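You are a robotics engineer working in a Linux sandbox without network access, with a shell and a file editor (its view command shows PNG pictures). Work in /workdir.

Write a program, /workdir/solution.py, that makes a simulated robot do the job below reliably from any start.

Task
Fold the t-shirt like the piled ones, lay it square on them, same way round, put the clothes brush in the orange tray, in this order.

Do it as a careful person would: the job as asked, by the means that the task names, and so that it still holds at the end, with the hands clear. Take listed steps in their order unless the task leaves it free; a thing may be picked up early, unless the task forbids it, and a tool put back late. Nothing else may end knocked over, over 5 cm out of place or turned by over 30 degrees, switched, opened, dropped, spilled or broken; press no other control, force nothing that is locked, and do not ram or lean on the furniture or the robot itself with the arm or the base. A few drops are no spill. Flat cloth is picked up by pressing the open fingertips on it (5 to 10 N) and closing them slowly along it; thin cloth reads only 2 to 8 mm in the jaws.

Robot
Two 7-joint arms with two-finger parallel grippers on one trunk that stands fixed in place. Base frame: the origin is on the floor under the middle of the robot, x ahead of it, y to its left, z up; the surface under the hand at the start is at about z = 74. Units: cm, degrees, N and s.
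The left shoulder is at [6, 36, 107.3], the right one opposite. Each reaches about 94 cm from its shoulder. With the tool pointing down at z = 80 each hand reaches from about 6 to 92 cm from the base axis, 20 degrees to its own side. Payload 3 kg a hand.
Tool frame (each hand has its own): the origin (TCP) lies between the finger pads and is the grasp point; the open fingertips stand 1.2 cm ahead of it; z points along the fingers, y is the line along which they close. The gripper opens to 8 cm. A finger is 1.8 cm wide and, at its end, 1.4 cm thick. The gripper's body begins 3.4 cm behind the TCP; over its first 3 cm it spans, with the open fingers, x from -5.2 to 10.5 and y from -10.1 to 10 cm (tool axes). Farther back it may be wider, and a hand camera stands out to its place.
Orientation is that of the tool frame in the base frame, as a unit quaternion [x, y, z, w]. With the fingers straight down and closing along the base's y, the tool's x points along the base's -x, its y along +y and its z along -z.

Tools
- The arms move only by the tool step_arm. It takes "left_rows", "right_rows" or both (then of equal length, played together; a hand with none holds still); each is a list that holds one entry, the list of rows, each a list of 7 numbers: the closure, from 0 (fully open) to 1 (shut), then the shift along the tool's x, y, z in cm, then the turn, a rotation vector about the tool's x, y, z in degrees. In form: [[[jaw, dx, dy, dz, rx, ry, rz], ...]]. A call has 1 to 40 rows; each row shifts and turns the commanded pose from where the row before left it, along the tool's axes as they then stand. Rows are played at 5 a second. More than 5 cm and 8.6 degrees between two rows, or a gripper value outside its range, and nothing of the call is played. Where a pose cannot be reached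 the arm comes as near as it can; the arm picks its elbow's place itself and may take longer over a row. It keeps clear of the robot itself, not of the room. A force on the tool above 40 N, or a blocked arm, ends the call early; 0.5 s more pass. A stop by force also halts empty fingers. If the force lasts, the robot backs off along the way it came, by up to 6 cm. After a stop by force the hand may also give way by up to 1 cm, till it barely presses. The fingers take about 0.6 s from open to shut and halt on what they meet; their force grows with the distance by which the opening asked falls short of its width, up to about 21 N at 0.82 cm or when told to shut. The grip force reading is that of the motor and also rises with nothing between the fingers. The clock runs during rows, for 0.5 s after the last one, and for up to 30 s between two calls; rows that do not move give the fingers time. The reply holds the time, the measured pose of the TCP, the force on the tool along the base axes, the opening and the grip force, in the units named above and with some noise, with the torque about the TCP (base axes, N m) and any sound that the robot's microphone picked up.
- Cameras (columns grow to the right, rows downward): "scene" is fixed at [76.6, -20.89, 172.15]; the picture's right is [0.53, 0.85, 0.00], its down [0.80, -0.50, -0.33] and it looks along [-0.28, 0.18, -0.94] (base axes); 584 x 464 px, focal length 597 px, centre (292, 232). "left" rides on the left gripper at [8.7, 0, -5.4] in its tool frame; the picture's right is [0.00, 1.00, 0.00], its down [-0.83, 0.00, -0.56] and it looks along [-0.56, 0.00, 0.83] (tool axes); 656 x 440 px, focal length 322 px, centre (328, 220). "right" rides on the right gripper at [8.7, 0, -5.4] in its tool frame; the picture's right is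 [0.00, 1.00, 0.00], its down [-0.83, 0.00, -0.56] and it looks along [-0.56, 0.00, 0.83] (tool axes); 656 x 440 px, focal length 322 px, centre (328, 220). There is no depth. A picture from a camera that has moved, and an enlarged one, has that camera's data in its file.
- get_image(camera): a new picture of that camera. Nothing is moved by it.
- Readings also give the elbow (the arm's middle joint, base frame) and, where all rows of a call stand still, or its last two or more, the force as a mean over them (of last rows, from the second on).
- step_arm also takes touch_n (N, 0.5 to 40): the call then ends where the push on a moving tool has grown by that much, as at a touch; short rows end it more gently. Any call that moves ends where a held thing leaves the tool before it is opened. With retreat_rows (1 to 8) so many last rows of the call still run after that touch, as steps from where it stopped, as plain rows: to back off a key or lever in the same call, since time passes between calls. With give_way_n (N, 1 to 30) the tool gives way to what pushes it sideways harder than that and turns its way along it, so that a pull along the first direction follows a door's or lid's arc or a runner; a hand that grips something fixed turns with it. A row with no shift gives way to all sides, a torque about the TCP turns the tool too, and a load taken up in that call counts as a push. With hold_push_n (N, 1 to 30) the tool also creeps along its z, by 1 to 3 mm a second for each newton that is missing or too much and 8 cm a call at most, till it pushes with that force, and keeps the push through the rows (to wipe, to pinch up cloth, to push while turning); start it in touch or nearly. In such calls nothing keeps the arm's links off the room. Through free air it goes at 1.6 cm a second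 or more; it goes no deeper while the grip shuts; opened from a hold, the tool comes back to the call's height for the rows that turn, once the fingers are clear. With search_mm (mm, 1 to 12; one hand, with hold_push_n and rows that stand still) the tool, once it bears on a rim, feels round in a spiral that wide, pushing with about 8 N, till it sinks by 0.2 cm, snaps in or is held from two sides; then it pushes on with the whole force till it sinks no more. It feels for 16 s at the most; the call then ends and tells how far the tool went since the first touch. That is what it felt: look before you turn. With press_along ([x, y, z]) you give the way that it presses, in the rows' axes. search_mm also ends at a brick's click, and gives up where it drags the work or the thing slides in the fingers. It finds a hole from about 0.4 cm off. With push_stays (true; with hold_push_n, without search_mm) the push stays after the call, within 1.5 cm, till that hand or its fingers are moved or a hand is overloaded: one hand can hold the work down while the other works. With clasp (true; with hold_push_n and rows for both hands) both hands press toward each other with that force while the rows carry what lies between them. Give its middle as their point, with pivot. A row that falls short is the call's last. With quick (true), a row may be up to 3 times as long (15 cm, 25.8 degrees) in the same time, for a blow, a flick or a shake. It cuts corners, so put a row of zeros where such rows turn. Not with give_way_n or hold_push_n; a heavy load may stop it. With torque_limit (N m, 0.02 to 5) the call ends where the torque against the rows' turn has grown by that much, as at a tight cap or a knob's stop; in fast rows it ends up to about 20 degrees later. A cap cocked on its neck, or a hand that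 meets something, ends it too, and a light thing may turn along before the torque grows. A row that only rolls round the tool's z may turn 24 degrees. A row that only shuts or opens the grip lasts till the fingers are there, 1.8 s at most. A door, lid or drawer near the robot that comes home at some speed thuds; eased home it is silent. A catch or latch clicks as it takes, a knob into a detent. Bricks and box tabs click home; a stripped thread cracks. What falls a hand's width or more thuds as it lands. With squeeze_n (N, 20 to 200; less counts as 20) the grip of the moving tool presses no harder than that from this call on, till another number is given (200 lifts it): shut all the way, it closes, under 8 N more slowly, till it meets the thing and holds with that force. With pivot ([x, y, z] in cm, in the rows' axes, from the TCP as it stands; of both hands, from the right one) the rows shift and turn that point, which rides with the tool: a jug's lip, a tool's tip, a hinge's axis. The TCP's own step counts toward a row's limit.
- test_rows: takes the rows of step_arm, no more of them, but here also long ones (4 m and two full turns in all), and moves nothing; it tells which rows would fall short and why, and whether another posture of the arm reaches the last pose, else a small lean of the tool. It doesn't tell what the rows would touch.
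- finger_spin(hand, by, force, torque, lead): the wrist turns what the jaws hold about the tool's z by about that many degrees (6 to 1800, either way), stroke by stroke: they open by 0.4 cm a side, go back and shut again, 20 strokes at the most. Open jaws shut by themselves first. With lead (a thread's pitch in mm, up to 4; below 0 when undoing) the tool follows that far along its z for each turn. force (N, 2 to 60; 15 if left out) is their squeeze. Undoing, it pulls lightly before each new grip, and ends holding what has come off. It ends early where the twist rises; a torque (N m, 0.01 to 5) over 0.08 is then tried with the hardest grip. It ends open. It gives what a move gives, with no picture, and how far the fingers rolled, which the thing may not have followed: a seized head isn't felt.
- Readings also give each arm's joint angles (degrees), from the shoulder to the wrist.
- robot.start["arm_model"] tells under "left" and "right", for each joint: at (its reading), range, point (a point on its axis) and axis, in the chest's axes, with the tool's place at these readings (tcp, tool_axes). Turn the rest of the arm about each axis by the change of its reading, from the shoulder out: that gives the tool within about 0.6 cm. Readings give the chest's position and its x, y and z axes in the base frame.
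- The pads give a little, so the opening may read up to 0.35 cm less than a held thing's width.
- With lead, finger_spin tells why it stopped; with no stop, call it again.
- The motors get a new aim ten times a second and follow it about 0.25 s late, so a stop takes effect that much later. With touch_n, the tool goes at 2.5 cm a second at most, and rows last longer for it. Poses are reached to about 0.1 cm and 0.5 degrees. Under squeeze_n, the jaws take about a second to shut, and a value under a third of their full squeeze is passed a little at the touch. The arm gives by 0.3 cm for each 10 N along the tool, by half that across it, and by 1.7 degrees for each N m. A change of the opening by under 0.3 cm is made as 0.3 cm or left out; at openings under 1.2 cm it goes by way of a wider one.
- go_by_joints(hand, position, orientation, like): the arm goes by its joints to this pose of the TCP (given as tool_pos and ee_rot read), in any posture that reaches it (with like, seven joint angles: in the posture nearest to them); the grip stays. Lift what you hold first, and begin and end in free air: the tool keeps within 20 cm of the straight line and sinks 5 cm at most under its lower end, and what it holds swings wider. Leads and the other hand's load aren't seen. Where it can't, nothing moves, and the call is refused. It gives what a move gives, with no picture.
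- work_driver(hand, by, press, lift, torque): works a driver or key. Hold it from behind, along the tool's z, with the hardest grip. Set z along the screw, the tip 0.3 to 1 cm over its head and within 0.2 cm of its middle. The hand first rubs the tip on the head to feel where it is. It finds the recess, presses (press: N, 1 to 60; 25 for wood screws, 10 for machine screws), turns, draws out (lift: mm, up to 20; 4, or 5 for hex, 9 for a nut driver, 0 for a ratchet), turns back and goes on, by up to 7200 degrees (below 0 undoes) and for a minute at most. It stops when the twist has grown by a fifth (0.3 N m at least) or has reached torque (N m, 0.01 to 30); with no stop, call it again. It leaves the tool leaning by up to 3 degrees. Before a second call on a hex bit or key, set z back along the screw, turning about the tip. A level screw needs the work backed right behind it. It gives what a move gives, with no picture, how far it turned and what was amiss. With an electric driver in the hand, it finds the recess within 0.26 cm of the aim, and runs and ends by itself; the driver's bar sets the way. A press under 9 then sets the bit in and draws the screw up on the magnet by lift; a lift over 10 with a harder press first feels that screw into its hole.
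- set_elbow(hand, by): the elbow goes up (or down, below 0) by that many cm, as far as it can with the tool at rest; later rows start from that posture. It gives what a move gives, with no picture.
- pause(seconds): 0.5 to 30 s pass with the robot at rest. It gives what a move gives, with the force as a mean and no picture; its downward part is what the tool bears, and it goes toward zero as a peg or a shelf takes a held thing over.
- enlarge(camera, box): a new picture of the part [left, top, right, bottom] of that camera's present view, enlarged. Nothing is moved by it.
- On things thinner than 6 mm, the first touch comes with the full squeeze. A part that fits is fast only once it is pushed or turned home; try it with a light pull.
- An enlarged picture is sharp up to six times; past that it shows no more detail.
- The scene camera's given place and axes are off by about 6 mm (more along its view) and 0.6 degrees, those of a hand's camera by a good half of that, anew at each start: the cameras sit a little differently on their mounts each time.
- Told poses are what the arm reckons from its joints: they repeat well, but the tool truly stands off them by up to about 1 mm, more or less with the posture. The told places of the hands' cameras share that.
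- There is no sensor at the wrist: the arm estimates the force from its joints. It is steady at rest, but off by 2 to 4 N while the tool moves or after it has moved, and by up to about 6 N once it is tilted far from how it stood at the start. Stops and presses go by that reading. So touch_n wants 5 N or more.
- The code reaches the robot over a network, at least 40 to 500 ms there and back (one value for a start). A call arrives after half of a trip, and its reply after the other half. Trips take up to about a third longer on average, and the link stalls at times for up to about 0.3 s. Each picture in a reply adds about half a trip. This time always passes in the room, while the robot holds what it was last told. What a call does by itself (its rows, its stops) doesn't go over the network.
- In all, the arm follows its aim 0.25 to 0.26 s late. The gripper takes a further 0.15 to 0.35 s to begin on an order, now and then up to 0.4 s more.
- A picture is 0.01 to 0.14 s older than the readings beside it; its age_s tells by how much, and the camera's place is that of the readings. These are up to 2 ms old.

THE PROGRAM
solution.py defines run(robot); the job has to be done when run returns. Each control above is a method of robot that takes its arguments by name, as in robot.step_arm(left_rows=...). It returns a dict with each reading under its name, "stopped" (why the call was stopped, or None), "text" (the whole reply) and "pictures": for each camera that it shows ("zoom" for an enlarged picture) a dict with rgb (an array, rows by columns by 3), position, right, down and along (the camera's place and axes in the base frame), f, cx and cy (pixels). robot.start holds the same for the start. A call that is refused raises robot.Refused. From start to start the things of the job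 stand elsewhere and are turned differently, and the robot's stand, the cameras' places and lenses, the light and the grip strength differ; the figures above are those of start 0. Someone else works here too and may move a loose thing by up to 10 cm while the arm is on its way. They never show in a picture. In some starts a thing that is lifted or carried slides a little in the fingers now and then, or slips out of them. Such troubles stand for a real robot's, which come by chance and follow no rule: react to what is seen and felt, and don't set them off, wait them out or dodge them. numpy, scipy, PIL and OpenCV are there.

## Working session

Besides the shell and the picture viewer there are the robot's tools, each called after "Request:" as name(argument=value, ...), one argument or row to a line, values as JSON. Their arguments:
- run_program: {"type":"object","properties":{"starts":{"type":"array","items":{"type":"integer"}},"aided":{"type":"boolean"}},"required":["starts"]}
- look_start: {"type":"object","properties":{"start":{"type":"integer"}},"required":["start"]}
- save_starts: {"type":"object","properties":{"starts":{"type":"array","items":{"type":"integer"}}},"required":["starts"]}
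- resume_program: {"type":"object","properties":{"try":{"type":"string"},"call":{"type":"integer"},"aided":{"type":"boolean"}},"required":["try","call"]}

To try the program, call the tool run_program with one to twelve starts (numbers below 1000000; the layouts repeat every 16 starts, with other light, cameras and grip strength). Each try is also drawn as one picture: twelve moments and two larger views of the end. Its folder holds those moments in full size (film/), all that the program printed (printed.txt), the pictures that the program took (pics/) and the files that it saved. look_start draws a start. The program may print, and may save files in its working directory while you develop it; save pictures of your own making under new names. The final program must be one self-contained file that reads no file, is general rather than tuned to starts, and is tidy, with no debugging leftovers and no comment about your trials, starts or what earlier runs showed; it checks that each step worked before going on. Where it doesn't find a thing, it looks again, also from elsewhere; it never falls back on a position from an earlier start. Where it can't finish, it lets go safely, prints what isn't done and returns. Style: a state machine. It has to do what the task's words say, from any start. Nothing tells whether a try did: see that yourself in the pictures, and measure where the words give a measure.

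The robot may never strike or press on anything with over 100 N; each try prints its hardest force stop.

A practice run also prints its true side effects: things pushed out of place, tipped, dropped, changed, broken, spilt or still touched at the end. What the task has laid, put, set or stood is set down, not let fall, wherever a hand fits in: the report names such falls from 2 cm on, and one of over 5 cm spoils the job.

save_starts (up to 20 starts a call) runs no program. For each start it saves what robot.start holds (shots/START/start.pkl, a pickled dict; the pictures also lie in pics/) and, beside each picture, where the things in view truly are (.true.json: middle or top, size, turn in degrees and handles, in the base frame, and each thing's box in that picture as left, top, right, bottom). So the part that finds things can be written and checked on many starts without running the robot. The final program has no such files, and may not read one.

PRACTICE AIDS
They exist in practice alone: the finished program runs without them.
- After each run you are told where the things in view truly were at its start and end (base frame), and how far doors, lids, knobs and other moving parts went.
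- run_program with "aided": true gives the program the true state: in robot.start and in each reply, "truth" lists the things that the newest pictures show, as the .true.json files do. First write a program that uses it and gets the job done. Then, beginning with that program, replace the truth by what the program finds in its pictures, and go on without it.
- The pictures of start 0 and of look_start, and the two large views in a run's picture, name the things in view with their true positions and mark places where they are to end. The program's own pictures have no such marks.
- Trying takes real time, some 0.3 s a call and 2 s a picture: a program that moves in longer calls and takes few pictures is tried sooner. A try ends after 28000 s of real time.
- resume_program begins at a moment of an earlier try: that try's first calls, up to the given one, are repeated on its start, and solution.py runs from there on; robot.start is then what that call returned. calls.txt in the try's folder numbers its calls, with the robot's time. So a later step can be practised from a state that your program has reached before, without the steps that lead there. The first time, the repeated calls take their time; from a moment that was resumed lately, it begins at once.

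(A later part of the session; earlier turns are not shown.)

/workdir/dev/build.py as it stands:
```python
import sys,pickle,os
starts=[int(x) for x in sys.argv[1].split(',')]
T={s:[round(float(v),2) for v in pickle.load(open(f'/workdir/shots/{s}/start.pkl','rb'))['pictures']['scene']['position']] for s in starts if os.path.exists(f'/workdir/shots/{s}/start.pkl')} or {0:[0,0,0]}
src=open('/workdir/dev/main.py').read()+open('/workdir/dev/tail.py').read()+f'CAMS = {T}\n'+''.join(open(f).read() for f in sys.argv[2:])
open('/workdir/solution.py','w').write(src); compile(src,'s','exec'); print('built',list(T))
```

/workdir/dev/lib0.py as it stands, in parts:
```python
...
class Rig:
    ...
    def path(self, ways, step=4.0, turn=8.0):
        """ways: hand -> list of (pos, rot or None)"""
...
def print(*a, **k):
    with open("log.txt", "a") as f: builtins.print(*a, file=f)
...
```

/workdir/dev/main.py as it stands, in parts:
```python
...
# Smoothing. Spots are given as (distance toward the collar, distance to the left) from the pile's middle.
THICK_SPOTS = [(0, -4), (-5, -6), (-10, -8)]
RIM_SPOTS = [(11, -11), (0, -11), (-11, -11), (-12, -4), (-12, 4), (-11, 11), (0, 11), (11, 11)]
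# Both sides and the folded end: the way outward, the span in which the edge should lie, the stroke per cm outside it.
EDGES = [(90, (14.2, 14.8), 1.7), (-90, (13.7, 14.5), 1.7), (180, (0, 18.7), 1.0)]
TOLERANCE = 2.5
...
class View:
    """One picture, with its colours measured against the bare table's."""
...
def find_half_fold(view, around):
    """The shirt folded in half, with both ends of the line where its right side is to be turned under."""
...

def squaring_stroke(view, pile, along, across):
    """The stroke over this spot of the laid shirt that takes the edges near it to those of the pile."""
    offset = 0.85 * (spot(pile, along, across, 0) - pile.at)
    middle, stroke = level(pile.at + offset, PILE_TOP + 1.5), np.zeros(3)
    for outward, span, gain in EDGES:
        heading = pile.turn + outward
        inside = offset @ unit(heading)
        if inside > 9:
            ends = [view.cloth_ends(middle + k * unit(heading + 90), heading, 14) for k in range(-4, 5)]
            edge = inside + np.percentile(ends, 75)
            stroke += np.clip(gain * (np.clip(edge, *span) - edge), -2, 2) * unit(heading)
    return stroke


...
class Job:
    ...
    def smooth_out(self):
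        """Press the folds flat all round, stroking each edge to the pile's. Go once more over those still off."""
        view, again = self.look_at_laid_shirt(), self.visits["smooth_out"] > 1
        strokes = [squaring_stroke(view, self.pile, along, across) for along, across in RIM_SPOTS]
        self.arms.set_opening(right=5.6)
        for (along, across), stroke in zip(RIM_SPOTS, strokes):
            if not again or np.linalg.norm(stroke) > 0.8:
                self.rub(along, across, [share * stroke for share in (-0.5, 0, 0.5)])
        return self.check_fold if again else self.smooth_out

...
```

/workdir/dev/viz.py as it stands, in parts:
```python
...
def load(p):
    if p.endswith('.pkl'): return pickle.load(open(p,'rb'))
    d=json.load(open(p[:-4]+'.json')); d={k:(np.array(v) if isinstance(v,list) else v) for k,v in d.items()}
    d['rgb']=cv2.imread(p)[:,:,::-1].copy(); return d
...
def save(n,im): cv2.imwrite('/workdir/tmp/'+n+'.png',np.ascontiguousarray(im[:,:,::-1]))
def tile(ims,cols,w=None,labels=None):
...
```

View /workdir/tmp/a.png

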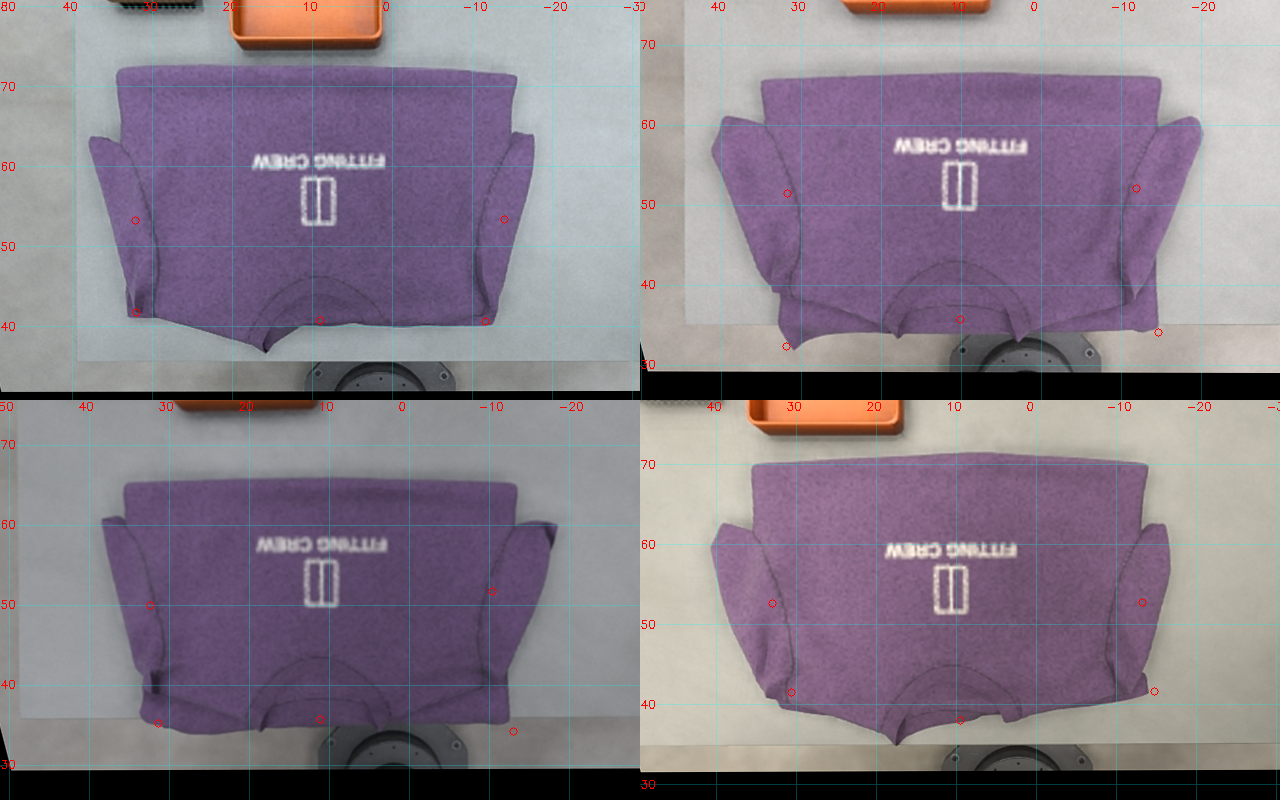

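```bash
cd /workdir/dev; python3 - <<'E'
s=open('main.py').read()
s=s.replace("THICK_SPOTS = [(0, -4), (-5, -6), (-10, -8)]","THICK_SPOTS = [(0, -4), (-5, -6)]")
s=s.replace("EDGES = [(90, (14.2, 14.8), 1.7), (-90, (13.7, 14.5), 1.7), (180, (0, 18.7), 1.0)]","EDGES = [(90, (14.2, 15.3), 1.7), (-90, (13.7, 15.3), 1.7), (180, (0, 19.3), 1.0)]")
s=s.replace('''def squaring_stroke(view, pile, along, across):
    """The stroke over this spot of the laid shirt that takes the edges near it to those of the pile."""
''','''def squaring_stroke(view, pile, along, across, inward):
    """The stroke over this spot of the laid shirt that takes the edges near it to those of the pile.

    A stroke toward the middle slackens the cloth, so it is no longer than `inward`.
    """
''')
s=s.replace("(np.clip(edge, *span) - edge), -2, 2)","(np.clip(edge, *span) - edge), -inward, 2)")
s=s.replace("strokes = [squaring_stroke(view, self.pile, along, across) for along, across in RIM_SPOTS]","strokes = [squaring_stroke(view, self.pile, along, across, 0 if again else 1.2) for along, across in RIM_SPOTS]")
open('main.py','w').write(s)
E
diff main.py main_v14.py; awk 'length>120' main.py; echo "STOP_AT = 'return_pile'" > v.py; python3 build.py 0,1,2,3 v.py; cat ba.py
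```

```text
64c64
< THICK_SPOTS = [(0, -4), (-5, -6)]
---
> THICK_SPOTS = [(0, -4), (-5, -6), (-10, -8)]
67c67
< EDGES = [(90, (14.2, 15.3), 1.7), (-90, (13.7, 15.3), 1.7), (180, (0, 19.3), 1.0)]
---
> EDGES = [(90, (14.2, 14.8), 1.7), (-90, (13.7, 14.5), 1.7), (180, (0, 18.7), 1.0)]
338,342c338,339
< def squaring_stroke(view, pile, along, across, inward):
<     """The stroke over this spot of the laid shirt that takes the edges near it to those of the pile.
< 
<     A stroke toward the middle slackens the cloth, so it is no longer than `inward`.
<     """
---
> def squaring_stroke(view, pile, along, across):
>     """The stroke over this spot of the laid shirt that takes the edges near it to those of the pile."""
351c348
<             stroke += np.clip(gain * (np.clip(edge, *span) - edge), -inward, 2) * unit(heading)
---
>             stroke += np.clip(gain * (np.clip(edge, *span) - edge), -2, 2) * unit(heading)
1024c1021
<         strokes = [squaring_stroke(view, self.pile, along, across, 0 if again else 1.2) for along, across in RIM_SPOTS]
---
>         strokes = [squaring_stroke(view, self.pile, along, across) for along, across in RIM_SPOTS]
built [0, 1, 2, 3]
from final import *
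import re
ims=[]
for d in [d for r in sys.argv[1].split(',') for d in sorted(glob.glob(f'/workdir/runs/{int(r):03d}_*'),key=lambda d:int(d.split('start')[-1]))]:
    if len(sys.argv)>4 and d.split('start')[1] not in sys.argv[4].split(','): continue
    m=re.findall(r'half \S+ pile \[(\S+), (\S+)\] (\S+)',open(d+'/log.txt').read())[-1]; pile=M.Place(np.array([float(m[0]),float(m[1]),0]),float(m[2]))
    for n in sys.argv[2].split(','):
        f=sorted(glob.glob(f'{d}/snap_*_{n}_right.pkl'))
        if f: ims.append(draw(load(f[-1]),pile,min(12,1330/38/int(sys.argv[3])),d.split('start')[1]+' '+n))
save('a',tile(ims,int(sys.argv[3])))
```

Request:
run_program(
  starts=[233,239,241,242,243,234,219,224,236,240,232,226],
  aided=true,
)

```text
start 233: the program ran to its end; ended at 236 s after 125 calls; force stops 0; side effects: crew pile was pushed out of place; picture: runs/091_start233/film.png
truly, at the start (base frame, cm): purple t-shirt middle [56.8, -19.4, 75.1], its own corners (two of the hem, then the upper outer ends) [[55.0, -5.6, 77.4], [86.7, -15.1, 74.2], [47.6, 11.1, 74.1], [57.4, -52.8, 74.1]], the middle of its top edge [35.2, -25.2, 74.2], 53% lying open; clothes brush middle [55.2, 24.8, 75.8], turned 75.0 degrees; crew tray top [72.0, 25.0, 74.4], turned -90.0 degrees; orange tray middle [72.0, 25.0, 75.7], turned -90.0 degrees
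truly, at the end (base frame, cm): purple t-shirt middle [51.3, -35.2, 81.2], its own corners (two of the hem, then the upper outer ends) [[63.6, -32.3, 80.3], [58.1, -35.1, 81.3], [56.0, -33.8, 80.0], [60.3, -38.9, 80.9]], the middle of its top edge [69.3, -35.6, 80.0], 28% lying open; clothes brush middle [75.6, 43.7, 75.8], turned 90.0 degrees; crew tray top [74.8, 25.1, 74.4], turned -90.0 degrees; folded purple t-shirt middle [52.7, -35.0, 78.9], turned -93.0 degrees; folded purple t-shirt middle [52.8, -34.5, 76.9], turned -92.0 degrees; folded purple t-shirt middle [52.3, -35.0, 75.0], turned -95.0 degrees; orange tray middle [74.8, 25.1, 75.7], turned -90.0 degrees
Not done: dev stop

start 239: the program ran to its end; ended at 270 s after 125 calls; force stops 0; side effects: crew pile was pushed out of place; picture: runs/091_start239/film.png
truly, at the start (base frame, cm): purple t-shirt middle [62.5, -27.8, 75.1], its own corners (two of the hem, then the upper outer ends) [[60.8, -14.0, 77.4], [92.5, -23.6, 74.2], [53.4, 2.7, 74.3], [63.0, -61.2, 74.1]], the middle of its top edge [40.9, -33.5, 74.2], 53% lying open; clothes brush middle [56.6, 5.9, 75.8], turned -3.0 degrees; crew tray top [77.0, 15.0, 74.4], turned -90.0 degrees; orange tray middle [77.0, 15.0, 75.7], turned -90.0 degrees
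truly, at the end (base frame, cm): purple t-shirt middle [52.1, -35.3, 81.1], its own corners (two of the hem, then the upper outer ends) [[66.2, -29.6, 80.0], [64.2, -33.9, 80.0], [56.8, -33.5, 79.9], [57.9, -34.9, 82.3]], the middle of its top edge [70.5, -35.4, 80.0], 29% lying open; crew tray top [79.5, 14.8, 74.4], turned -89.0 degrees; folded purple t-shirt middle [54.2, -34.2, 78.9], turned -90.0 degrees; folded purple t-shirt middle [53.6, -34.5, 76.9], turned -90.0 degrees; folded purple t-shirt middle [53.1, -35.1, 75.0], turned -93.0 degrees
Not done: dev stop

start 241: the program ran to its end; ended at 295 s after 125 calls; force stops 1, the hardest at 40 N; side effects: crew pile was pushed out of place; crew tray was pushed out of place; picture: runs/091_start241/film.png
truly, at the start (base frame, cm): purple t-shirt middle [48.0, -17.5, 75.1], its own corners (two of the hem, then the upper outer ends) [[46.2, -3.7, 77.4], [77.9, -13.1, 74.2], [38.7, 12.9, 74.1], [48.8, -50.9, 74.1]], the middle of its top edge [26.4, -23.4, 74.2], 53% lying open; clothes brush middle [41.1, 28.7, 75.8], turned 164.0 degrees; crew tray top [62.0, 25.0, 74.4], turned -90.0 degrees; orange tray middle [62.0, 25.0, 75.7], turned -90.0 degrees
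truly, at the end (base frame, cm): purple t-shirt middle [48.4, -36.5, 81.2], its own corners (two of the hem, then the upper outer ends) [[61.5, -34.6, 80.0], [58.3, -34.8, 80.0], [54.4, -39.1, 80.0], [55.3, -41.4, 82.0]], the middle of its top edge [67.6, -33.8, 80.0], 28% lying open; crew tray top [73.3, 24.9, 74.4], turned -90.0 degrees; folded purple t-shirt middle [50.9, -35.2, 78.9], turned -94.0 degrees; folded purple t-shirt middle [51.0, -34.6, 76.9], turned -93.0 degrees; folded purple t-shirt middle [50.4, -35.1, 75.0], turned -95.0 degrees; orange tray middle [73.3, 24.9, 75.7], turned -90.0 degrees
Not done: dev stop

start 242: the program ran to its end; ended at 256 s after 125 calls; force stops 0; side effects: crew pile was pushed out of place; picture: runs/091_start242/film.png
truly, at the start (base frame, cm): purple t-shirt middle [61.8, -19.4, 75.1], its own corners (two of the hem, then the upper outer ends) [[60.0, -5.6, 77.4], [91.7, -15.1, 74.2], [52.6, 11.1, 74.1], [62.4, -52.8, 74.1]], the middle of its top edge [40.2, -25.2, 74.2], 53% lying open; clothes brush middle [63.0, 28.0, 75.8], turned -25.0 degrees; crew tray top [77.0, 25.0, 74.4], turned -90.0 degrees; orange tray middle [77.0, 25.0, 75.7], turned -90.0 degrees
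truly, at the end (base frame, cm): purple t-shirt middle [51.9, -35.8, 81.2], its own corners (two of the hem, then the upper outer ends) [[64.0, -32.8, 80.0], [61.9, -33.3, 80.0], [59.1, -33.5, 80.0], [58.8, -38.4, 81.0]], the middle of its top edge [70.6, -33.8, 80.0], 28% lying open; crew tray top [80.3, 24.9, 74.4], turned -90.0 degrees; folded purple t-shirt middle [52.7, -34.7, 78.9], turned -90.0 degrees; folded purple t-shirt middle [52.9, -34.5, 76.9], turned -89.0 degrees; folded purple t-shirt middle [52.3, -35.1, 75.0], turned -91.0 degrees
Not done: dev stop

start 243: the program ran to its end; ended at 278 s after 123 calls; force stops 0; side effects: crew pile was pushed out of place; picture: runs/091_start243/film.png
truly, at the start (base frame, cm): purple t-shirt middle [63.1, -28.2, 75.1], its own corners (two of the hem, then the upper outer ends) [[61.2, -14.4, 77.4], [93.0, -23.7, 74.2], [53.7, 2.2, 74.1], [64.0, -61.6, 74.1]], the middle of its top edge [41.5, -34.2, 74.2], 53% lying open; clothes brush middle [47.3, 12.5, 75.8], turned -86.0 degrees; crew tray top [77.0, 15.0, 74.4], turned -90.0 degrees; orange tray middle [77.0, 15.0, 75.7], turned -90.0 degrees
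truly, at the end (base frame, cm): purple t-shirt middle [50.5, -35.3, 81.0], its own corners (two of the hem, then the upper outer ends) [[62.4, -32.5, 80.1], [60.8, -33.6, 80.0], [55.7, -34.8, 79.9], [56.5, -36.9, 81.9]], the middle of its top edge [69.3, -33.7, 80.0], 30% lying open; clothes brush middle [80.7, 33.9, 75.8], turned -90.0 degrees; crew tray top [79.5, 15.2, 74.4], turned -90.0 degrees; folded purple t-shirt middle [54.0, -34.0, 78.9], turned -90.0 degrees; folded purple t-shirt middle [53.6, -34.5, 76.9], turned -89.0 degrees; folded purple t-shirt middle [53.1, -35.1, 75.0], turned -92.0 degrees
Not done: dev stop

start 234: the program ran to its end; ended at 233 s after 123 calls; force stops 0; side effects: crew pile was pushed out of place; crew tray was pushed out of place; picture: runs/091_start234/film.png
truly, at the start (base frame, cm): purple t-shirt middle [51.8, -14.4, 75.1], its own corners (two of the hem, then the upper outer ends) [[50.1, -0.6, 77.4], [81.7, -10.1, 74.2], [42.6, 16.1, 74.1], [52.4, -47.8, 74.1]], the middle of its top edge [30.2, -20.2, 74.2], 53% lying open; clothes brush middle [53.4, 28.4, 75.8], turned 71.0 degrees; crew tray top [67.0, 30.0, 74.4], turned -90.0 degrees; orange tray middle [67.0, 30.0, 75.7], turned -90.0 degrees
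truly, at the end (base frame, cm): purple t-shirt middle [50.2, -35.7, 81.1], its own corners (two of the hem, then the upper outer ends) [[65.3, -33.0, 80.0], [61.4, -35.6, 80.0], [51.7, -34.8, 80.0], [58.6, -40.2, 80.5]], the middle of its top edge [68.1, -35.9, 80.0], 27% lying open; clothes brush middle [71.0, 49.5, 75.8], turned 90.0 degrees; crew tray top [72.9, 30.1, 74.4], turned -90.0 degrees; folded purple t-shirt middle [53.1, -35.0, 78.9], turned -94.0 degrees; folded purple t-shirt middle [53.2, -34.4, 76.9], turned -93.0 degrees; folded purple t-shirt middle [52.6, -35.0, 75.0], turned -95.0 degrees; orange tray middle [72.9, 30.1, 75.7], turned -90.0 degrees
Not done: dev stop

start 219: the program ran to its end; ended at 281 s after 126 calls; force stops 0; side effects: crew tray was pushed out of place; crew pile was pushed out of place; picture: runs/091_start219/film.png
truly, at the start (base frame, cm): purple t-shirt middle [46.8, -24.4, 75.1], its own corners (two of the hem, then the upper outer ends) [[45.0, -10.6, 77.4], [76.7, -20.1, 74.2], [37.6, 6.1, 74.1], [47.4, -57.8, 74.1]], the middle of its top edge [25.2, -30.2, 74.2], 53% lying open; clothes brush middle [38.0, 24.7, 75.8], turned 9.0 degrees; crew tray top [62.0, 20.0, 74.4], turned -90.0 degrees; orange tray middle [62.0, 20.0, 75.7], turned -90.0 degrees
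truly, at the end (base frame, cm): purple t-shirt middle [50.8, -36.4, 81.2], its own corners (two of the hem, then the upper outer ends) [[64.1, -34.3, 80.0], [57.9, -32.0, 80.0], [58.1, -36.9, 80.0], [57.6, -40.0, 81.7]], the middle of its top edge [69.6, -35.5, 80.0], 28% lying open; crew tray top [73.0, 20.1, 74.4], turned -90.0 degrees; folded purple t-shirt middle [51.8, -35.0, 78.9], turned -94.0 degrees; folded purple t-shirt middle [51.9, -34.5, 76.9], turned -93.0 degrees; folded purple t-shirt middle [51.3, -35.1, 75.0], turned -95.0 degrees; orange tray middle [73.0, 20.1, 75.7], turned -90.0 degrees
Not done: dev stop

start 224: the program ran to its end; ended at 300 s after 135 calls; force stops 0; side effects: crew pile was pushed out of place; picture: runs/091_start224/film.png
truly, at the start (base frame, cm): purple t-shirt middle [63.6, -33.6, 75.1], its own corners (two of the hem, then the upper outer ends) [[61.9, -19.8, 77.4], [93.6, -29.3, 74.2], [54.4, -3.1, 74.1], [64.2, -67.0, 74.1]], the middle of its top edge [42.0, -39.3, 74.2], 53% lying open; clothes brush middle [58.6, 3.2, 75.8], turned 172.0 degrees; crew tray top [77.0, 10.0, 74.4], turned -90.0 degrees; orange tray middle [77.0, 10.0, 75.7], turned -90.0 degrees
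truly, at the end (base frame, cm): purple t-shirt middle [51.8, -36.8, 81.1], its own corners (two of the hem, then the upper outer ends) [[64.1, -33.6, 80.0], [60.6, -34.4, 80.0], [57.7, -37.3, 79.9], [57.7, -40.7, 81.4]], the middle of its top edge [71.0, -35.2, 80.0], 29% lying open; clothes brush middle [80.5, 28.6, 75.8], turned 91.0 degrees; crew tray top [80.0, 10.1, 74.4], turned -90.0 degrees; folded purple t-shirt middle [55.0, -35.1, 78.9], turned -92.0 degrees; folded purple t-shirt middle [54.4, -35.8, 76.9], turned -90.0 degrees; folded purple t-shirt middle [54.1, -36.4, 75.0], turned -92.0 degrees
Not done: dev stop

start 236: the program ran to its end; ended at 353 s after 151 calls; force stops 0; side effects: crew tray was pushed out of place; crew pile was pushed out of place; picture: runs/091_start236/film.png
truly, at the start (base frame, cm): purple t-shirt middle [51.8, -34.4, 75.1], its own corners (two of the hem, then the upper outer ends) [[50.1, -20.6, 77.4], [81.7, -30.1, 74.2], [42.6, -3.9, 74.1], [52.4, -67.8, 74.1]], the middle of its top edge [30.2, -40.2, 74.2], 53% lying open; clothes brush middle [38.6, 11.5, 75.8], turned -23.0 degrees; crew tray top [67.0, 10.0, 74.4], turned -90.0 degrees; orange tray middle [67.0, 10.0, 75.7], turned -90.0 degrees
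truly, at the end (base frame, cm): purple t-shirt middle [45.9, -38.2, 81.1], its own corners (two of the hem, then the upper outer ends) [[36.5, -36.2, 81.1], [38.9, -35.6, 80.0], [54.9, -39.3, 80.0], [57.1, -42.1, 81.8]], the middle of its top edge [69.1, -37.0, 80.1], 31% lying open; clothes brush middle [71.1, 29.3, 75.8], turned -90.0 degrees; crew tray top [72.9, 10.1, 74.4], turned -91.0 degrees; folded purple t-shirt middle [50.9, -35.8, 78.9], turned -94.0 degrees; folded purple t-shirt middle [51.0, -35.2, 76.9], turned -93.0 degrees; folded purple t-shirt middle [50.4, -35.8, 75.0], turned -95.0 degrees
Trouble in check_fold: the t-shirt reaches 2.9 cm past the pile's edge
Trouble in check_fold: the t-shirt reaches 2.9 cm past the pile's edge
Not done: dev stop

start 240: the program ran to its end; ended at 254 s after 123 calls; force stops 0; side effects: crew pile was pushed out of place; picture: runs/091_start240/film.png
truly, at the start (base frame, cm): purple t-shirt middle [63.6, -33.6, 75.1], its own corners (two of the hem, then the upper outer ends) [[61.9, -19.8, 77.4], [93.6, -29.3, 74.2], [54.4, -3.1, 74.1], [64.2, -67.0, 74.1]], the middle of its top edge [42.0, -39.3, 74.2], 53% lying open; clothes brush middle [58.6, 3.2, 75.8], turned 172.0 degrees; crew tray top [77.0, 10.0, 74.4], turned -90.0 degrees; orange tray middle [77.0, 10.0, 75.7], turned -90.0 degrees
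truly, at the end (base frame, cm): purple t-shirt middle [51.9, -36.7, 81.1], its own corners (two of the hem, then the upper outer ends) [[64.1, -31.5, 80.2], [59.3, -37.3, 80.8], [57.4, -35.2, 80.0], [59.2, -39.7, 81.0]], the middle of its top edge [71.3, -35.4, 80.0], 28% lying open; clothes brush middle [80.8, 28.2, 75.8], turned 89.0 degrees; crew tray top [80.1, 9.7, 74.4], turned -90.0 degrees; folded purple t-shirt middle [55.3, -35.1, 78.9], turned -89.0 degrees; folded purple t-shirt middle [54.1, -35.8, 76.9], turned -89.0 degrees; folded purple t-shirt middle [53.5, -36.4, 75.0], turned -91.0 degrees
Not done: dev stop

start 232: the program ran to its end; ended at 256 s after 131 calls; force stops 0; side effects: crew pile was pushed out of place; picture: runs/091_start232/film.png
truly, at the start (base frame, cm): purple t-shirt middle [55.5, -27.8, 75.1], its own corners (two of the hem, then the upper outer ends) [[53.8, -14.0, 77.4], [85.5, -23.6, 74.2], [46.4, 2.7, 74.1], [56.0, -61.2, 74.1]], the middle of its top edge [33.9, -33.5, 74.2], 53% lying open; clothes brush middle [41.2, 13.8, 75.8], turned -49.0 degrees; crew tray top [72.0, 15.0, 74.4], turned -90.0 degrees; orange tray middle [72.0, 15.0, 75.7], turned -90.0 degrees
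truly, at the end (base frame, cm): purple t-shirt middle [50.7, -36.3, 81.1], its own corners (two of the hem, then the upper outer ends) [[63.0, -31.5, 80.2], [61.5, -38.7, 80.0], [55.3, -37.2, 80.0], [58.6, -39.2, 81.8]], the middle of its top edge [69.5, -33.9, 80.0], 29% lying open; clothes brush middle [76.2, 34.4, 75.8], turned -90.0 degrees; crew tray top [75.2, 15.1, 74.4], turned -90.0 degrees; folded purple t-shirt middle [52.8, -34.5, 78.9], turned -91.0 degrees; folded purple t-shirt middle [52.4, -34.6, 76.9], turned -91.0 degrees; folded purple t-shirt middle [51.8, -35.2, 75.0], turned -93.0 degrees
Not done: dev stop

start 226: the program ran to its end; ended at 267 s after 125 calls; force stops 0; side effects: crew pile was pushed out of place; picture: runs/091_start226/film.png
truly, at the start (base frame, cm): purple t-shirt middle [61.8, -19.4, 75.1], its own corners (two of the hem, then the upper outer ends) [[60.0, -5.6, 77.4], [91.7, -15.1, 74.2], [52.6, 11.1, 74.1], [62.4, -52.8, 74.1]], the middle of its top edge [40.2, -25.2, 74.2], 53% lying open; clothes brush middle [63.0, 28.0, 75.8], turned -25.0 degrees; crew tray top [77.0, 25.0, 74.4], turned -90.0 degrees; orange tray middle [77.0, 25.0, 75.7], turned -90.0 degrees
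truly, at the end (base frame, cm): purple t-shirt middle [51.0, -36.7, 81.1], its own corners (two of the hem, then the upper outer ends) [[61.7, -33.9, 80.0], [64.6, -37.9, 80.0], [55.4, -34.8, 80.0], [57.7, -40.2, 81.4]], the middle of its top edge [69.6, -35.8, 80.0], 28% lying open; clothes brush middle [80.7, 43.9, 75.8], turned -90.0 degrees; crew tray top [79.8, 24.8, 74.4], turned -90.0 degrees; folded purple t-shirt middle [53.5, -35.1, 78.9], turned -90.0 degrees; folded purple t-shirt middle [53.5, -34.5, 76.9], turned -89.0 degrees; folded purple t-shirt middle [53.0, -35.1, 75.0], turned -91.0 degrees
Not done: dev stop
```

```bash
cd /workdir/dev; cp main.py ../solution.py; cp main_v14.py ../solution.py; python3 ba.py 91 laid,end 6
```

```text
(no output)
```

View /workdir/tmp/a.png

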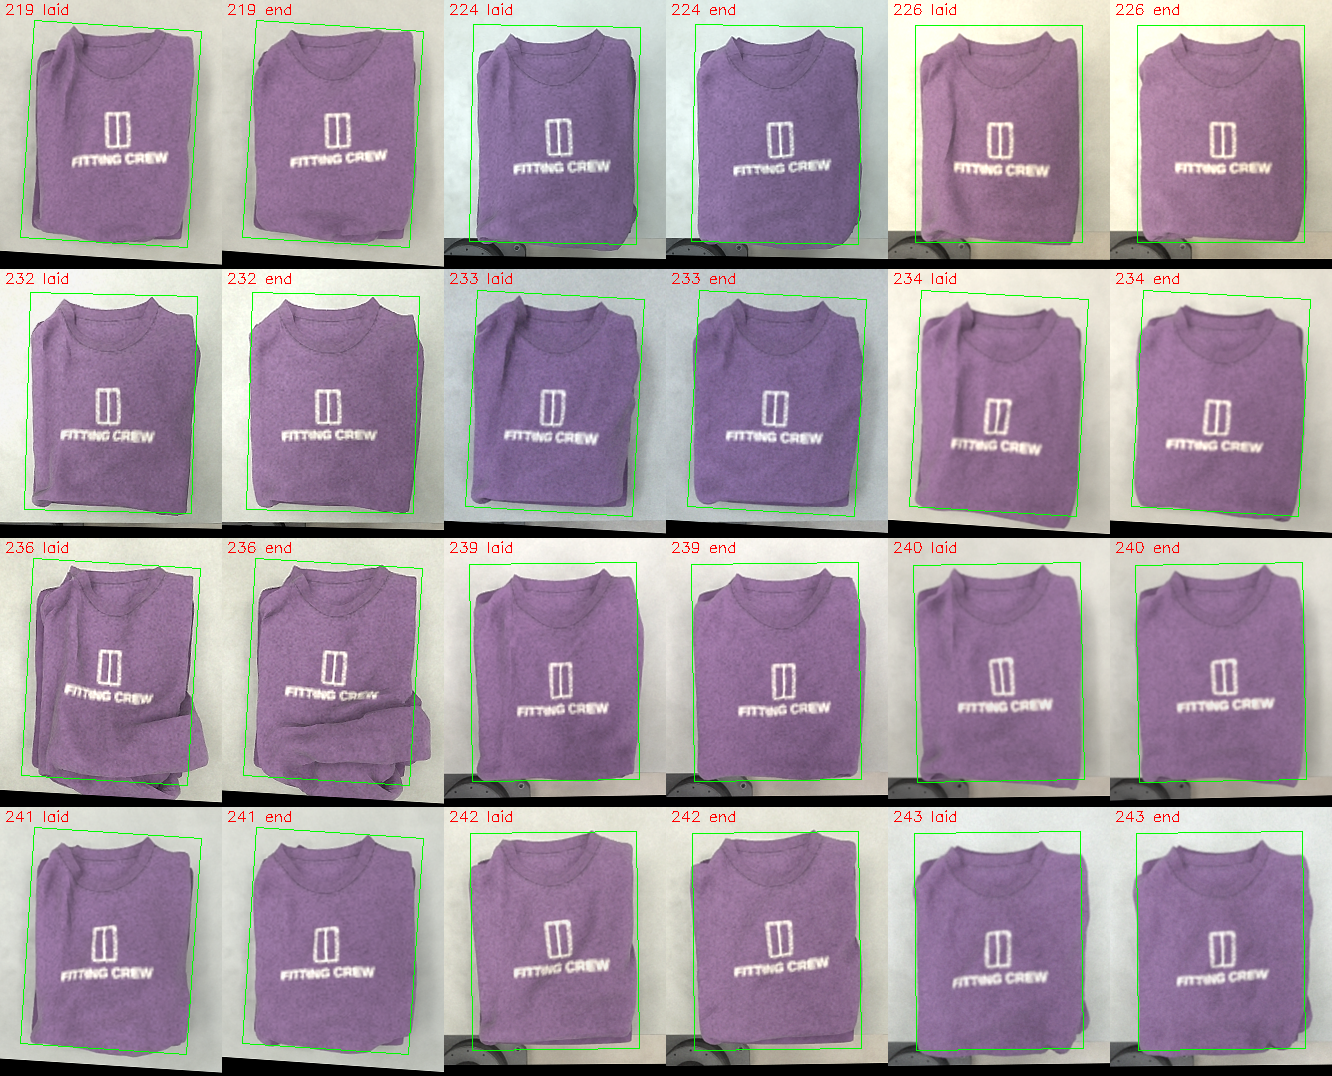

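```bash
cd /workdir/dev; cp main.py main_v15.py; d=../runs/091_start236; grep -n "==" $d/log.txt | cut -c1-60 | tr '\n' ';'; echo; awk '/== grip_side/,/== rub_flat/' $d/log.txt | sed 's/ j=\[[^]]*\]//g' | cut -c1-150; cat rbuild.py; cat r2.py; python3 feat.py 91 L,drift,Mx,My,Rx,Ry,Lx,Ly,hemR,hemL,seamR,seamL,a0,line; for d in ../runs/091_*; do echo -n "$d "; awk '/== lay_on_pile/{f=1} f&&/ step /{n++; if(n<=4) printf "%s/%s ", $7, $11; }END{print ""}' $d/log.txt; done
```

```text
1:(0) == survey after call 0;6:(10) == clear_brush after call 7;18:(39) == clear_brush after call 22;20:(44) == clear_tray after call 24;28:(61) == clear_tray after call 32;31:(70) == grip_shoulders after call 35;37:(406) == start_over after call 43;42:(452) == grip_shoulders after call 47;48:(636) == fold_in_half after call 55;52:(886) == meet_hem after call 58;58:(965) == check_half_fold after call 65;60:(969) == fetch_pile after call 67;70:(1003) == fetch_pile after call 76;80:(1038) == fetch_pile after call 85;83:(1046) == grip_side after call 88;89:(1153) == lay_on_pile after call 95;101:(1552) == rub_flat after call 105;105:(1657) == smooth_out after call 109;116:(1788) == smooth_out after call 120;122:(1823) == check_fold after call 126;131:(1841) == check_fold after call 137;139:(1864) == return_pile after call 147;
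(1046) == grip_side after call 88
(1048) 89 step 206.2 l:[51.9,2.9,118.0] F=-0.9 w=7.98 r:[46.1,-39.9,106.0] F=1.6 w=7.98
(1059) 92 step 215.3 l:[64.9,-1.9,88.0] F=-0.2 w=5.98 r:[36.1,-2.4,87.9] F=1.7 w=7.98
(1067) 93 step 217.1 l:[64.9,-1.9,77.3] F=-1.0 w=5.98 r:[36.2,-2.5,77.4] F=1.4 w=7.98
(1090) 94 step 219.0 l:[65.1,-2.0,75.9] F=11.1 w=5.98 r:[36.0,-2.5,75.5] F=4.7 w=7.98
(1153) 95 step 222.5 l:[64.8,-2.0,75.6] F=6.2 w=0.45 r:[37.0,-1.8,75.6] F=6.6 w=0.53
(1153) == lay_on_pile after call 95
(1153) half 38.1 pile [51.5, -36.4] -3.4
(1240) 96 step 227.6 l:[57.0,17.8,132.5] F=-1.2 w=0.45 r:[57.1,-11.2,132.6] F=-0.4 w=0.49
(1326) 97 step 232.8 l:[37.1,-34.1,121.5] F=0.2 w=0.45 r:[65.8,-37.4,122.9] F=0.6 w=0.49
(1349) 98 paus 235.1 l:[37.1,-34.1,121.4] F=0.3 w=0.45 r:[65.8,-37.4,122.8] F=0.0 w=0.49
(1389) 99 step 238.1 l:[35.6,-47.7,105.2] F=-0.6 w=0.45 r:[65.3,-49.4,106.1] F=1.7 w=0.49
(1467) 100 step 242.0 l:[34.4,-24.0,83.5] F=0.1 w=0.45 r:[64.3,-26.9,83.5] F=1.9 w=0.49
(1524) 101 step 244.6 l:[34.4,-24.0,83.5] F=0.2 w=3.53 r:[64.3,-27.0,83.5] F=1.0 w=3.46
(1544) 102 step 247.3 l:[34.1,-20.2,93.9] F=-1.6 w=7.03 r:[65.2,-23.2,94.1] F=0.6 w=6.96
(1546) 103 step 248.5 l:[34.0,-20.2,98.0] F=1.1 w=7.03 r:[65.1,-23.1,98.0] F=1.0 w=6.96
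(1548) 104 go_b 251.5 l:[46.0,36.1,106.0] F=-0.3 w=7.03 r:[65.2,-23.2,98.0] F=0.5 w=6.96
(1552) 105 go_b 254.6 l:[46.0,36.0,106.0] F=-0.7 w=7.03 r:[45.9,-40.0,106.0] F=0.5 w=6.96
(1552) == rub_flat after call 105
import sys,json,glob
R={}
for f in glob.glob('/workdir/dev/res_*.json'): R.update(json.load(open(f)))
src=open('/workdir/dev/main.py').read()+open('/workdir/dev/tail.py').read()+f'RES = {R}\n'+'''
def stereo(self, name):
    arms = self.arms; arms.robot.state = name
    arms.rise("right"); arms.set_opening(right=8)
    turn = tool(self.pile.turn, -16)
    for a, b in ((-10, 0), (-10, -10), (-17, 0), (-10, 10)):
        arms.move(right=[(spot(self.pile, a, b, PILE_TOP + 39) - turn.apply(CAMERA_MOUNT), turn)]); arms.picture("right")
def resumed(robot, moment):
    name = min(RES, key=lambda k: abs(RES[k][moment][1] - robot.start["time_s"]))
    job = Job(Spy(robot)); x, y, t = RES[name]["pile"]; job.pile = Place(np.array([x, y, 0]), t)
    log("resumed", name, robot.start["time_s"], RES[name]); log("half 36 pile", [x, y], t)
    BEFORE.clear()
    return job
'''+''.join(open(f).read() for f in sys.argv[1:])
open('/workdir/solution.py','w').write(src); compile(src,'s','exec'); print('built')
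STOP_AT = None
def run(robot):
    job = Job(Spy(robot)); arms = job.arms; job.pile = Place(np.array([51.5, -35.6, 0]), -3.2); BEFORE.clear()
    arms.closure = dict.fromkeys(HANDS, 1.0); job.shear = 1.3
    job.half = HalfFold(np.array([32.6, -.6, 0]), np.array([65.7, -1.3, 0]), 36.4, 0)
    log("half 36 pile", [51.5, -35.6], -3.2)
    _o = Arms.order
    def order(self, control, **kw):
        r = _o(self, control, **kw); t = [t for t in self.now.get("truth") or [] if t["name"] == "purple t-shirt"]
        if t: log("    ", t[0].get("own_corners"))
        return r
    Arms.order = order
    job.lay_on_pile(); Arms.order = _o
    arms.robot.state = "end"; arms.look("right", level(job.pile.at, PILE_TOP), yaw=job.pile.turn)
              L drift    Mx    My    Rx    Ry    Lx    Ly  hemR  hemL seamR seamL    a0  line
091_219    36.4   1.9   9.4 -10.9   7.8 -12.2  33.8 -12.8   7.4   5.7   3.9   4.2   0.0  -1.3
091_224    36.5   1.7   9.6 -10.8   7.8 -12.2  34.1 -12.9   6.7   7.3   3.9   3.4   0.0  -1.5
091_226    36.3   2.2   9.2 -11.0   7.8 -12.2  33.8 -12.7   6.7   5.0   3.7   3.5   0.0  -1.1
091_232    37.0   2.0   9.3 -10.9   7.8 -12.2  34.6 -12.1   5.8   6.5   3.7   4.0   1.5   0.2
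091_233    36.2   2.2   9.1 -11.1   7.7 -12.2  33.9 -12.3   7.0   6.0   3.6   4.6  -2.5  -0.2
091_234    36.4   2.2   9.3 -10.9   7.9 -12.1  34.0 -12.6   6.0   7.2   3.8   3.5  -1.0  -1.1
091_236    38.1   1.2   9.9 -10.4   7.8 -12.2  35.6 -12.4   9.0   9.5   4.5   3.5   0.5  -0.4
091_239    36.6   2.4   9.1 -11.2   7.8 -12.2  34.1 -13.2   5.7   7.1   3.3   3.1   0.0  -2.2
091_240    36.7   2.4   9.2 -11.3   7.8 -12.2  34.1 -12.9   6.2   5.8   3.2   3.6   0.0  -1.7
091_241    36.4   1.4   9.8 -10.5   7.7 -12.0  33.9 -12.4   4.3   6.4   4.3   3.5   1.0  -0.9
091_242    36.3   2.4   9.0 -11.4   7.8 -12.3  33.7 -13.2   6.5   6.9   3.3   3.8   0.0  -2.0
091_243    35.9   1.9   9.5 -10.8   7.8 -12.1  33.5 -12.7   5.4   6.5   4.1   3.6  -0.5  -1.3
mean       36.6   2.0   9.4 -10.9   7.8 -12.2  34.1 -12.7   6.4   6.7   3.8   3.7  -0.1  -1.1
sd          0.5   0.4   0.3   0.3   0.1   0.1   0.5   0.3   1.1   1.1   0.4   0.4   1.0   0.7
../runs/091_start219 w=0.66/w=0.46 w=0.7/w=0.45 w=0.78/w=0.45 w=0.64/w=0.45 
../runs/091_start224 w=0.68/w=0.4 w=0.68/w=0.4 w=0.69/w=0.42 w=0.7/w=0.4 
../runs/091_start226 w=0.79/w=0.49 w=0.78/w=0.49 w=0.85/w=0.51 w=0.89/w=0.53 
../runs/091_start232 w=0.4/w=0.43 w=0.4/w=0.43 w=0.4/w=0.43 w=0.4/w=0.43 
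../runs/091_start233 w=0.41/w=0.46 w=0.44/w=0.46 w=0.44/w=0.46 w=0.44/w=0.46 
../runs/091_start234 w=0.51/w=0.46 w=0.51/w=0.43 w=0.51/w=0.43 w=0.51/w=0.43 
../runs/091_start236 w=0.45/w=0.49 w=0.45/w=0.49 w=0.45/w=0.49 w=0.45/w=0.49 
../runs/091_start239 w=0.42/w=0.52 w=0.42/w=0.49 w=0.42/w=0.52 w=0.42/w=0.52 
../runs/091_start240 w=0.61/w=0.45 w=0.59/w=0.45 w=0.61/w=0.45 w=0.61/w=0.43 
../runs/091_start241 w=0.49/w=0.46 w=0.46/w=0.46 w=0.46/w=0.46 w=0.46/w=0.46 
../runs/091_start242 w=0.66/w=0.64 w=0.68/w=0.48 w=0.75/w=0.48 w=0.77/w=0.48 
../runs/091_start243 w=0.65/w=0.65 w=0.63/w=0.65 w=0.65/w=0.7 w=0.65/w=0.7 
```

```bash
cd /workdir/dev; d=../runs/091_start236; awk '/== grip_shoulders/,/== fetch_pile/' $d/log.txt | sed 's/ j=\[[^]]*\]//g' | cut -c1-130 | grep -v go_b; cat > /tmp/h.py <<'E'
import sys; sys.path.insert(0,'/workdir/dev')
from feat import *
R={}
for f in glob.glob('/workdir/runs/*/feat.json'):
    F=json.load(open(f)); n=f.split('/')[3]
    if int(n[:3])>=55 and 'hemR' in F: R[n]=F
print(len(R))
for n,F in sorted(R.items(),key=lambda t:-t[1]['hemR'])[:14]: print(n,[F[k] for k in ('L','hemR','hemL','Rx','Mx','hemB')])
print('slips'); 
for n,F in R.items():
    if F['hemB']<0: print(n,[F[k] for k in ('L','hemR','hemL','Rx','Mx','hemB')])
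L=np.array([F['L'] for F in R.values()]); H=np.array([(F['hemR'],F['hemL']) for F in R.values()])
print(L.mean(),L.std(),H.mean(0),H.std(0),np.corrcoef(L,H[:,0])[0,1],np.polyfit(L,H[:,0],1),np.percentile(L,[1,5,50,95,99]))
for d in sorted(glob.glob('/workdir/runs/089_*')+glob.glob('/workdir/runs/079_*')):
    fs=[f for f in sorted(glob.glob(d+'/pics/*.png')) if not f.split('/')[-1].startswith('000')]
    n=lambda f:int(f.split('/')[-1][:3])
    k=[i for i in range(3,len(fs)) if fs[i].endswith('right.png') and fs[i-1].endswith('left.png') and fs[i-2].endswith('left.png') and n(fs[i-1])-n(fs[i-2])==1 and n(fs[i])-n(fs[i-1])>15][-1]
    v=M.View(load(fs[k-1])); h=M.find_half_fold(v,np.array([33,10,0.]))
    print(d[14:], None if h is None else round(h.length,1),end='; ')
ims=[]
d='/workdir/runs/091_start236'
for f in sorted(glob.glob(d+'/snap_*')):
    if any(k in f for k in ('grip_shoulders','meet_hem','check_half')): ims.append(load(f)['rgb'])
save('a',tile(ims,3,w=440))
E
python3 /tmp/h.py
```

```text
(70) == grip_shoulders after call 35
(72) 36 step 62.2 l:[46.0,36.0,106.0] F=-0.8 w=7.98 r:[35.5,-41.2,117.9] F=0.3 w=8.01
(78) 38 step 66.9 l:[35.0,-18.3,88.1] F=-0.4 w=4.79 r:[39.2,-62.2,88.0] F=1.4 w=4.79
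(83) 41 step 69.6 l:[34.9,-18.4,77.3] F=-0.1 w=4.79 r:[39.1,-62.1,77.4] F=1.8 w=4.79
(107) 42 step 71.5 l:[35.0,-18.3,75.5] F=3.5 w=4.79 r:[39.3,-62.2,75.4] F=3.6 w=4.79
(406) 43 step 86.7 l:[35.0,-18.3,75.5] F=2.4 w=0.32 r:[39.2,-62.1,75.5] F=1.4 w=0.1
(406) == start_over after call 43
(432) 44 step 88.2 l:[35.0,-18.3,75.5] F=2.0 w=3.33 r:[39.2,-62.1,75.4] F=0.5 w=3.11
(446) 45 step 90.8 l:[35.0,-18.4,97.8] F=-0.7 w=7.98 r:[39.3,-62.2,97.9] F=0.0 w=8.01
(452) == grip_shoulders after call 47
(454) 48 step 97.5 l:[46.1,36.0,106.0] F=0.3 w=7.98 r:[35.4,-41.2,118.0] F=-0.8 w=8.01
(459) 50 step 102.1 l:[35.9,-17.1,87.9] F=-1.3 w=4.76 r:[39.2,-61.2,88.1] F=0.7 w=4.79
(472) 53 step 105.6 l:[35.8,-17.3,77.4] F=-0.6 w=4.76 r:[39.5,-61.1,77.4] F=-0.4 w=4.79
(488) 54 step 107.4 l:[35.8,-17.3,75.5] F=2.3 w=4.76 r:[39.4,-61.1,75.4] F=5.1 w=4.79
(636) 55 step 118.9 l:[35.8,-17.3,75.5] F=3.1 w=0.49 r:[39.4,-61.1,75.4] F=5.4 w=0.38
(636) == fold_in_half after call 55
(752) 56 step 125.4 l:[25.8,31.5,138.8] F=-0.4 w=0.49 r:[25.6,-11.5,138.5] F=-0.7 w=0.38
(769) 57 paus 126.8 l:[25.8,31.5,138.9] F=-0.6 w=0.49 r:[25.6,-11.5,138.6] F=-0.6 w=0.38
(886) 58 step 134.7 l:[39.0,31.8,81.0] F=-0.9 w=0.49 r:[39.1,-11.7,81.0] F=1.3 w=0.38
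(886) == meet_hem after call 58
(925) 61 step 137.3 l:[37.5,31.7,77.0] F=0.7 w=0.49 r:[37.6,-11.8,77.0] F=0.4 w=0.38
(952) 62 step 138.7 l:[37.6,31.7,77.0] F=0.2 w=3.99 r:[37.5,-11.9,77.0] F=0.2 w=3.95
(961) 63 step 140.6 l:[37.6,31.8,97.9] F=-1.5 w=3.99 r:[37.6,-11.9,98.0] F=1.1 w=3.95
(965) == check_half_fold after call 65
(968) 66 step 146.5 l:[51.7,2.9,117.9] F=-0.8 w=7.98 r:[46.0,-40.0,106.0] F=1.6 w=3.95
(969) == fetch_pile after call 67
101
068_start8 [36.8, 9.18, 4.58, 8.18, 10.06, 6.16]
091_start236 [38.1, 8.98, 9.48, 7.78, 9.95, -12.63]
057_start9 [37.2, 8.56, 6.76, 8.56, 10.29, 6.88]
066_start11 [36.7, 7.76, 7.46, 8.06, 9.97, 5.22]
082_start224 [36.7, 7.54, 7.84, 7.84, 9.7, 7.71]
057_start8 [37.0, 7.52, 8.32, 7.92, 9.8, 8.0]
066_start2 [35.8, 7.43, 7.53, 7.53, 9.44, 5.59]
091_start219 [36.4, 7.42, 5.72, 7.82, 9.43, 5.56]
068_start15 [36.8, 7.42, 6.62, 7.52, 9.24, 5.0]
057_start13 [36.7, 7.26, 7.96, 7.86, 9.79, 7.8]
072_start2 [36.1, 7.19, 6.69, 7.69, 9.67, 9.9]
071_start13 [36.0, 7.15, 4.95, 8.05, 9.55, 14.51]
068_start1 [37.0, 7.07, 6.67, 8.47, 10.42, -5.19]
072_start11 [36.2, 7.04, 5.84, 7.64, 9.05, 8.28]
slips
082_start219 [36.4, 5.42, 5.72, 7.72, 8.95, -8.41]
068_start1 [37.0, 7.07, 6.67, 8.47, 10.42, -5.19]
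091_start236 [38.1, 8.98, 9.48, 7.78, 9.95, -12.63]
36.37623762376237 0.44167738659793015 [6.03425743 6.17287129] [0.97713295 1.1767545 ] 0.471290053048239 [  1.04264573 -31.89327136] [35.5 35.7 36.4 37.  37.4]
079_start220 36.3; 079_start221 36.2; 079_start222 36.2; 079_start223 36.8; 079_start224 36.3; 079_start225 36.3; 079_start226 36.0; 079_start227 36.3; 079_start228 36.6; 079_start229 36.4; 079_start230 35.9; 079_start231 36.4; 089_start232 36.4; 089_start233 36.4; 089_start234 36.4; 089_start235 36.5; 089_start236 36.2; 089_start237 35.8; 089_start238 35.8; 089_start239 36.5; 089_start240 36.7; 089_start241 36.1; 089_start242 36.9; 089_start243 36.4; 
```

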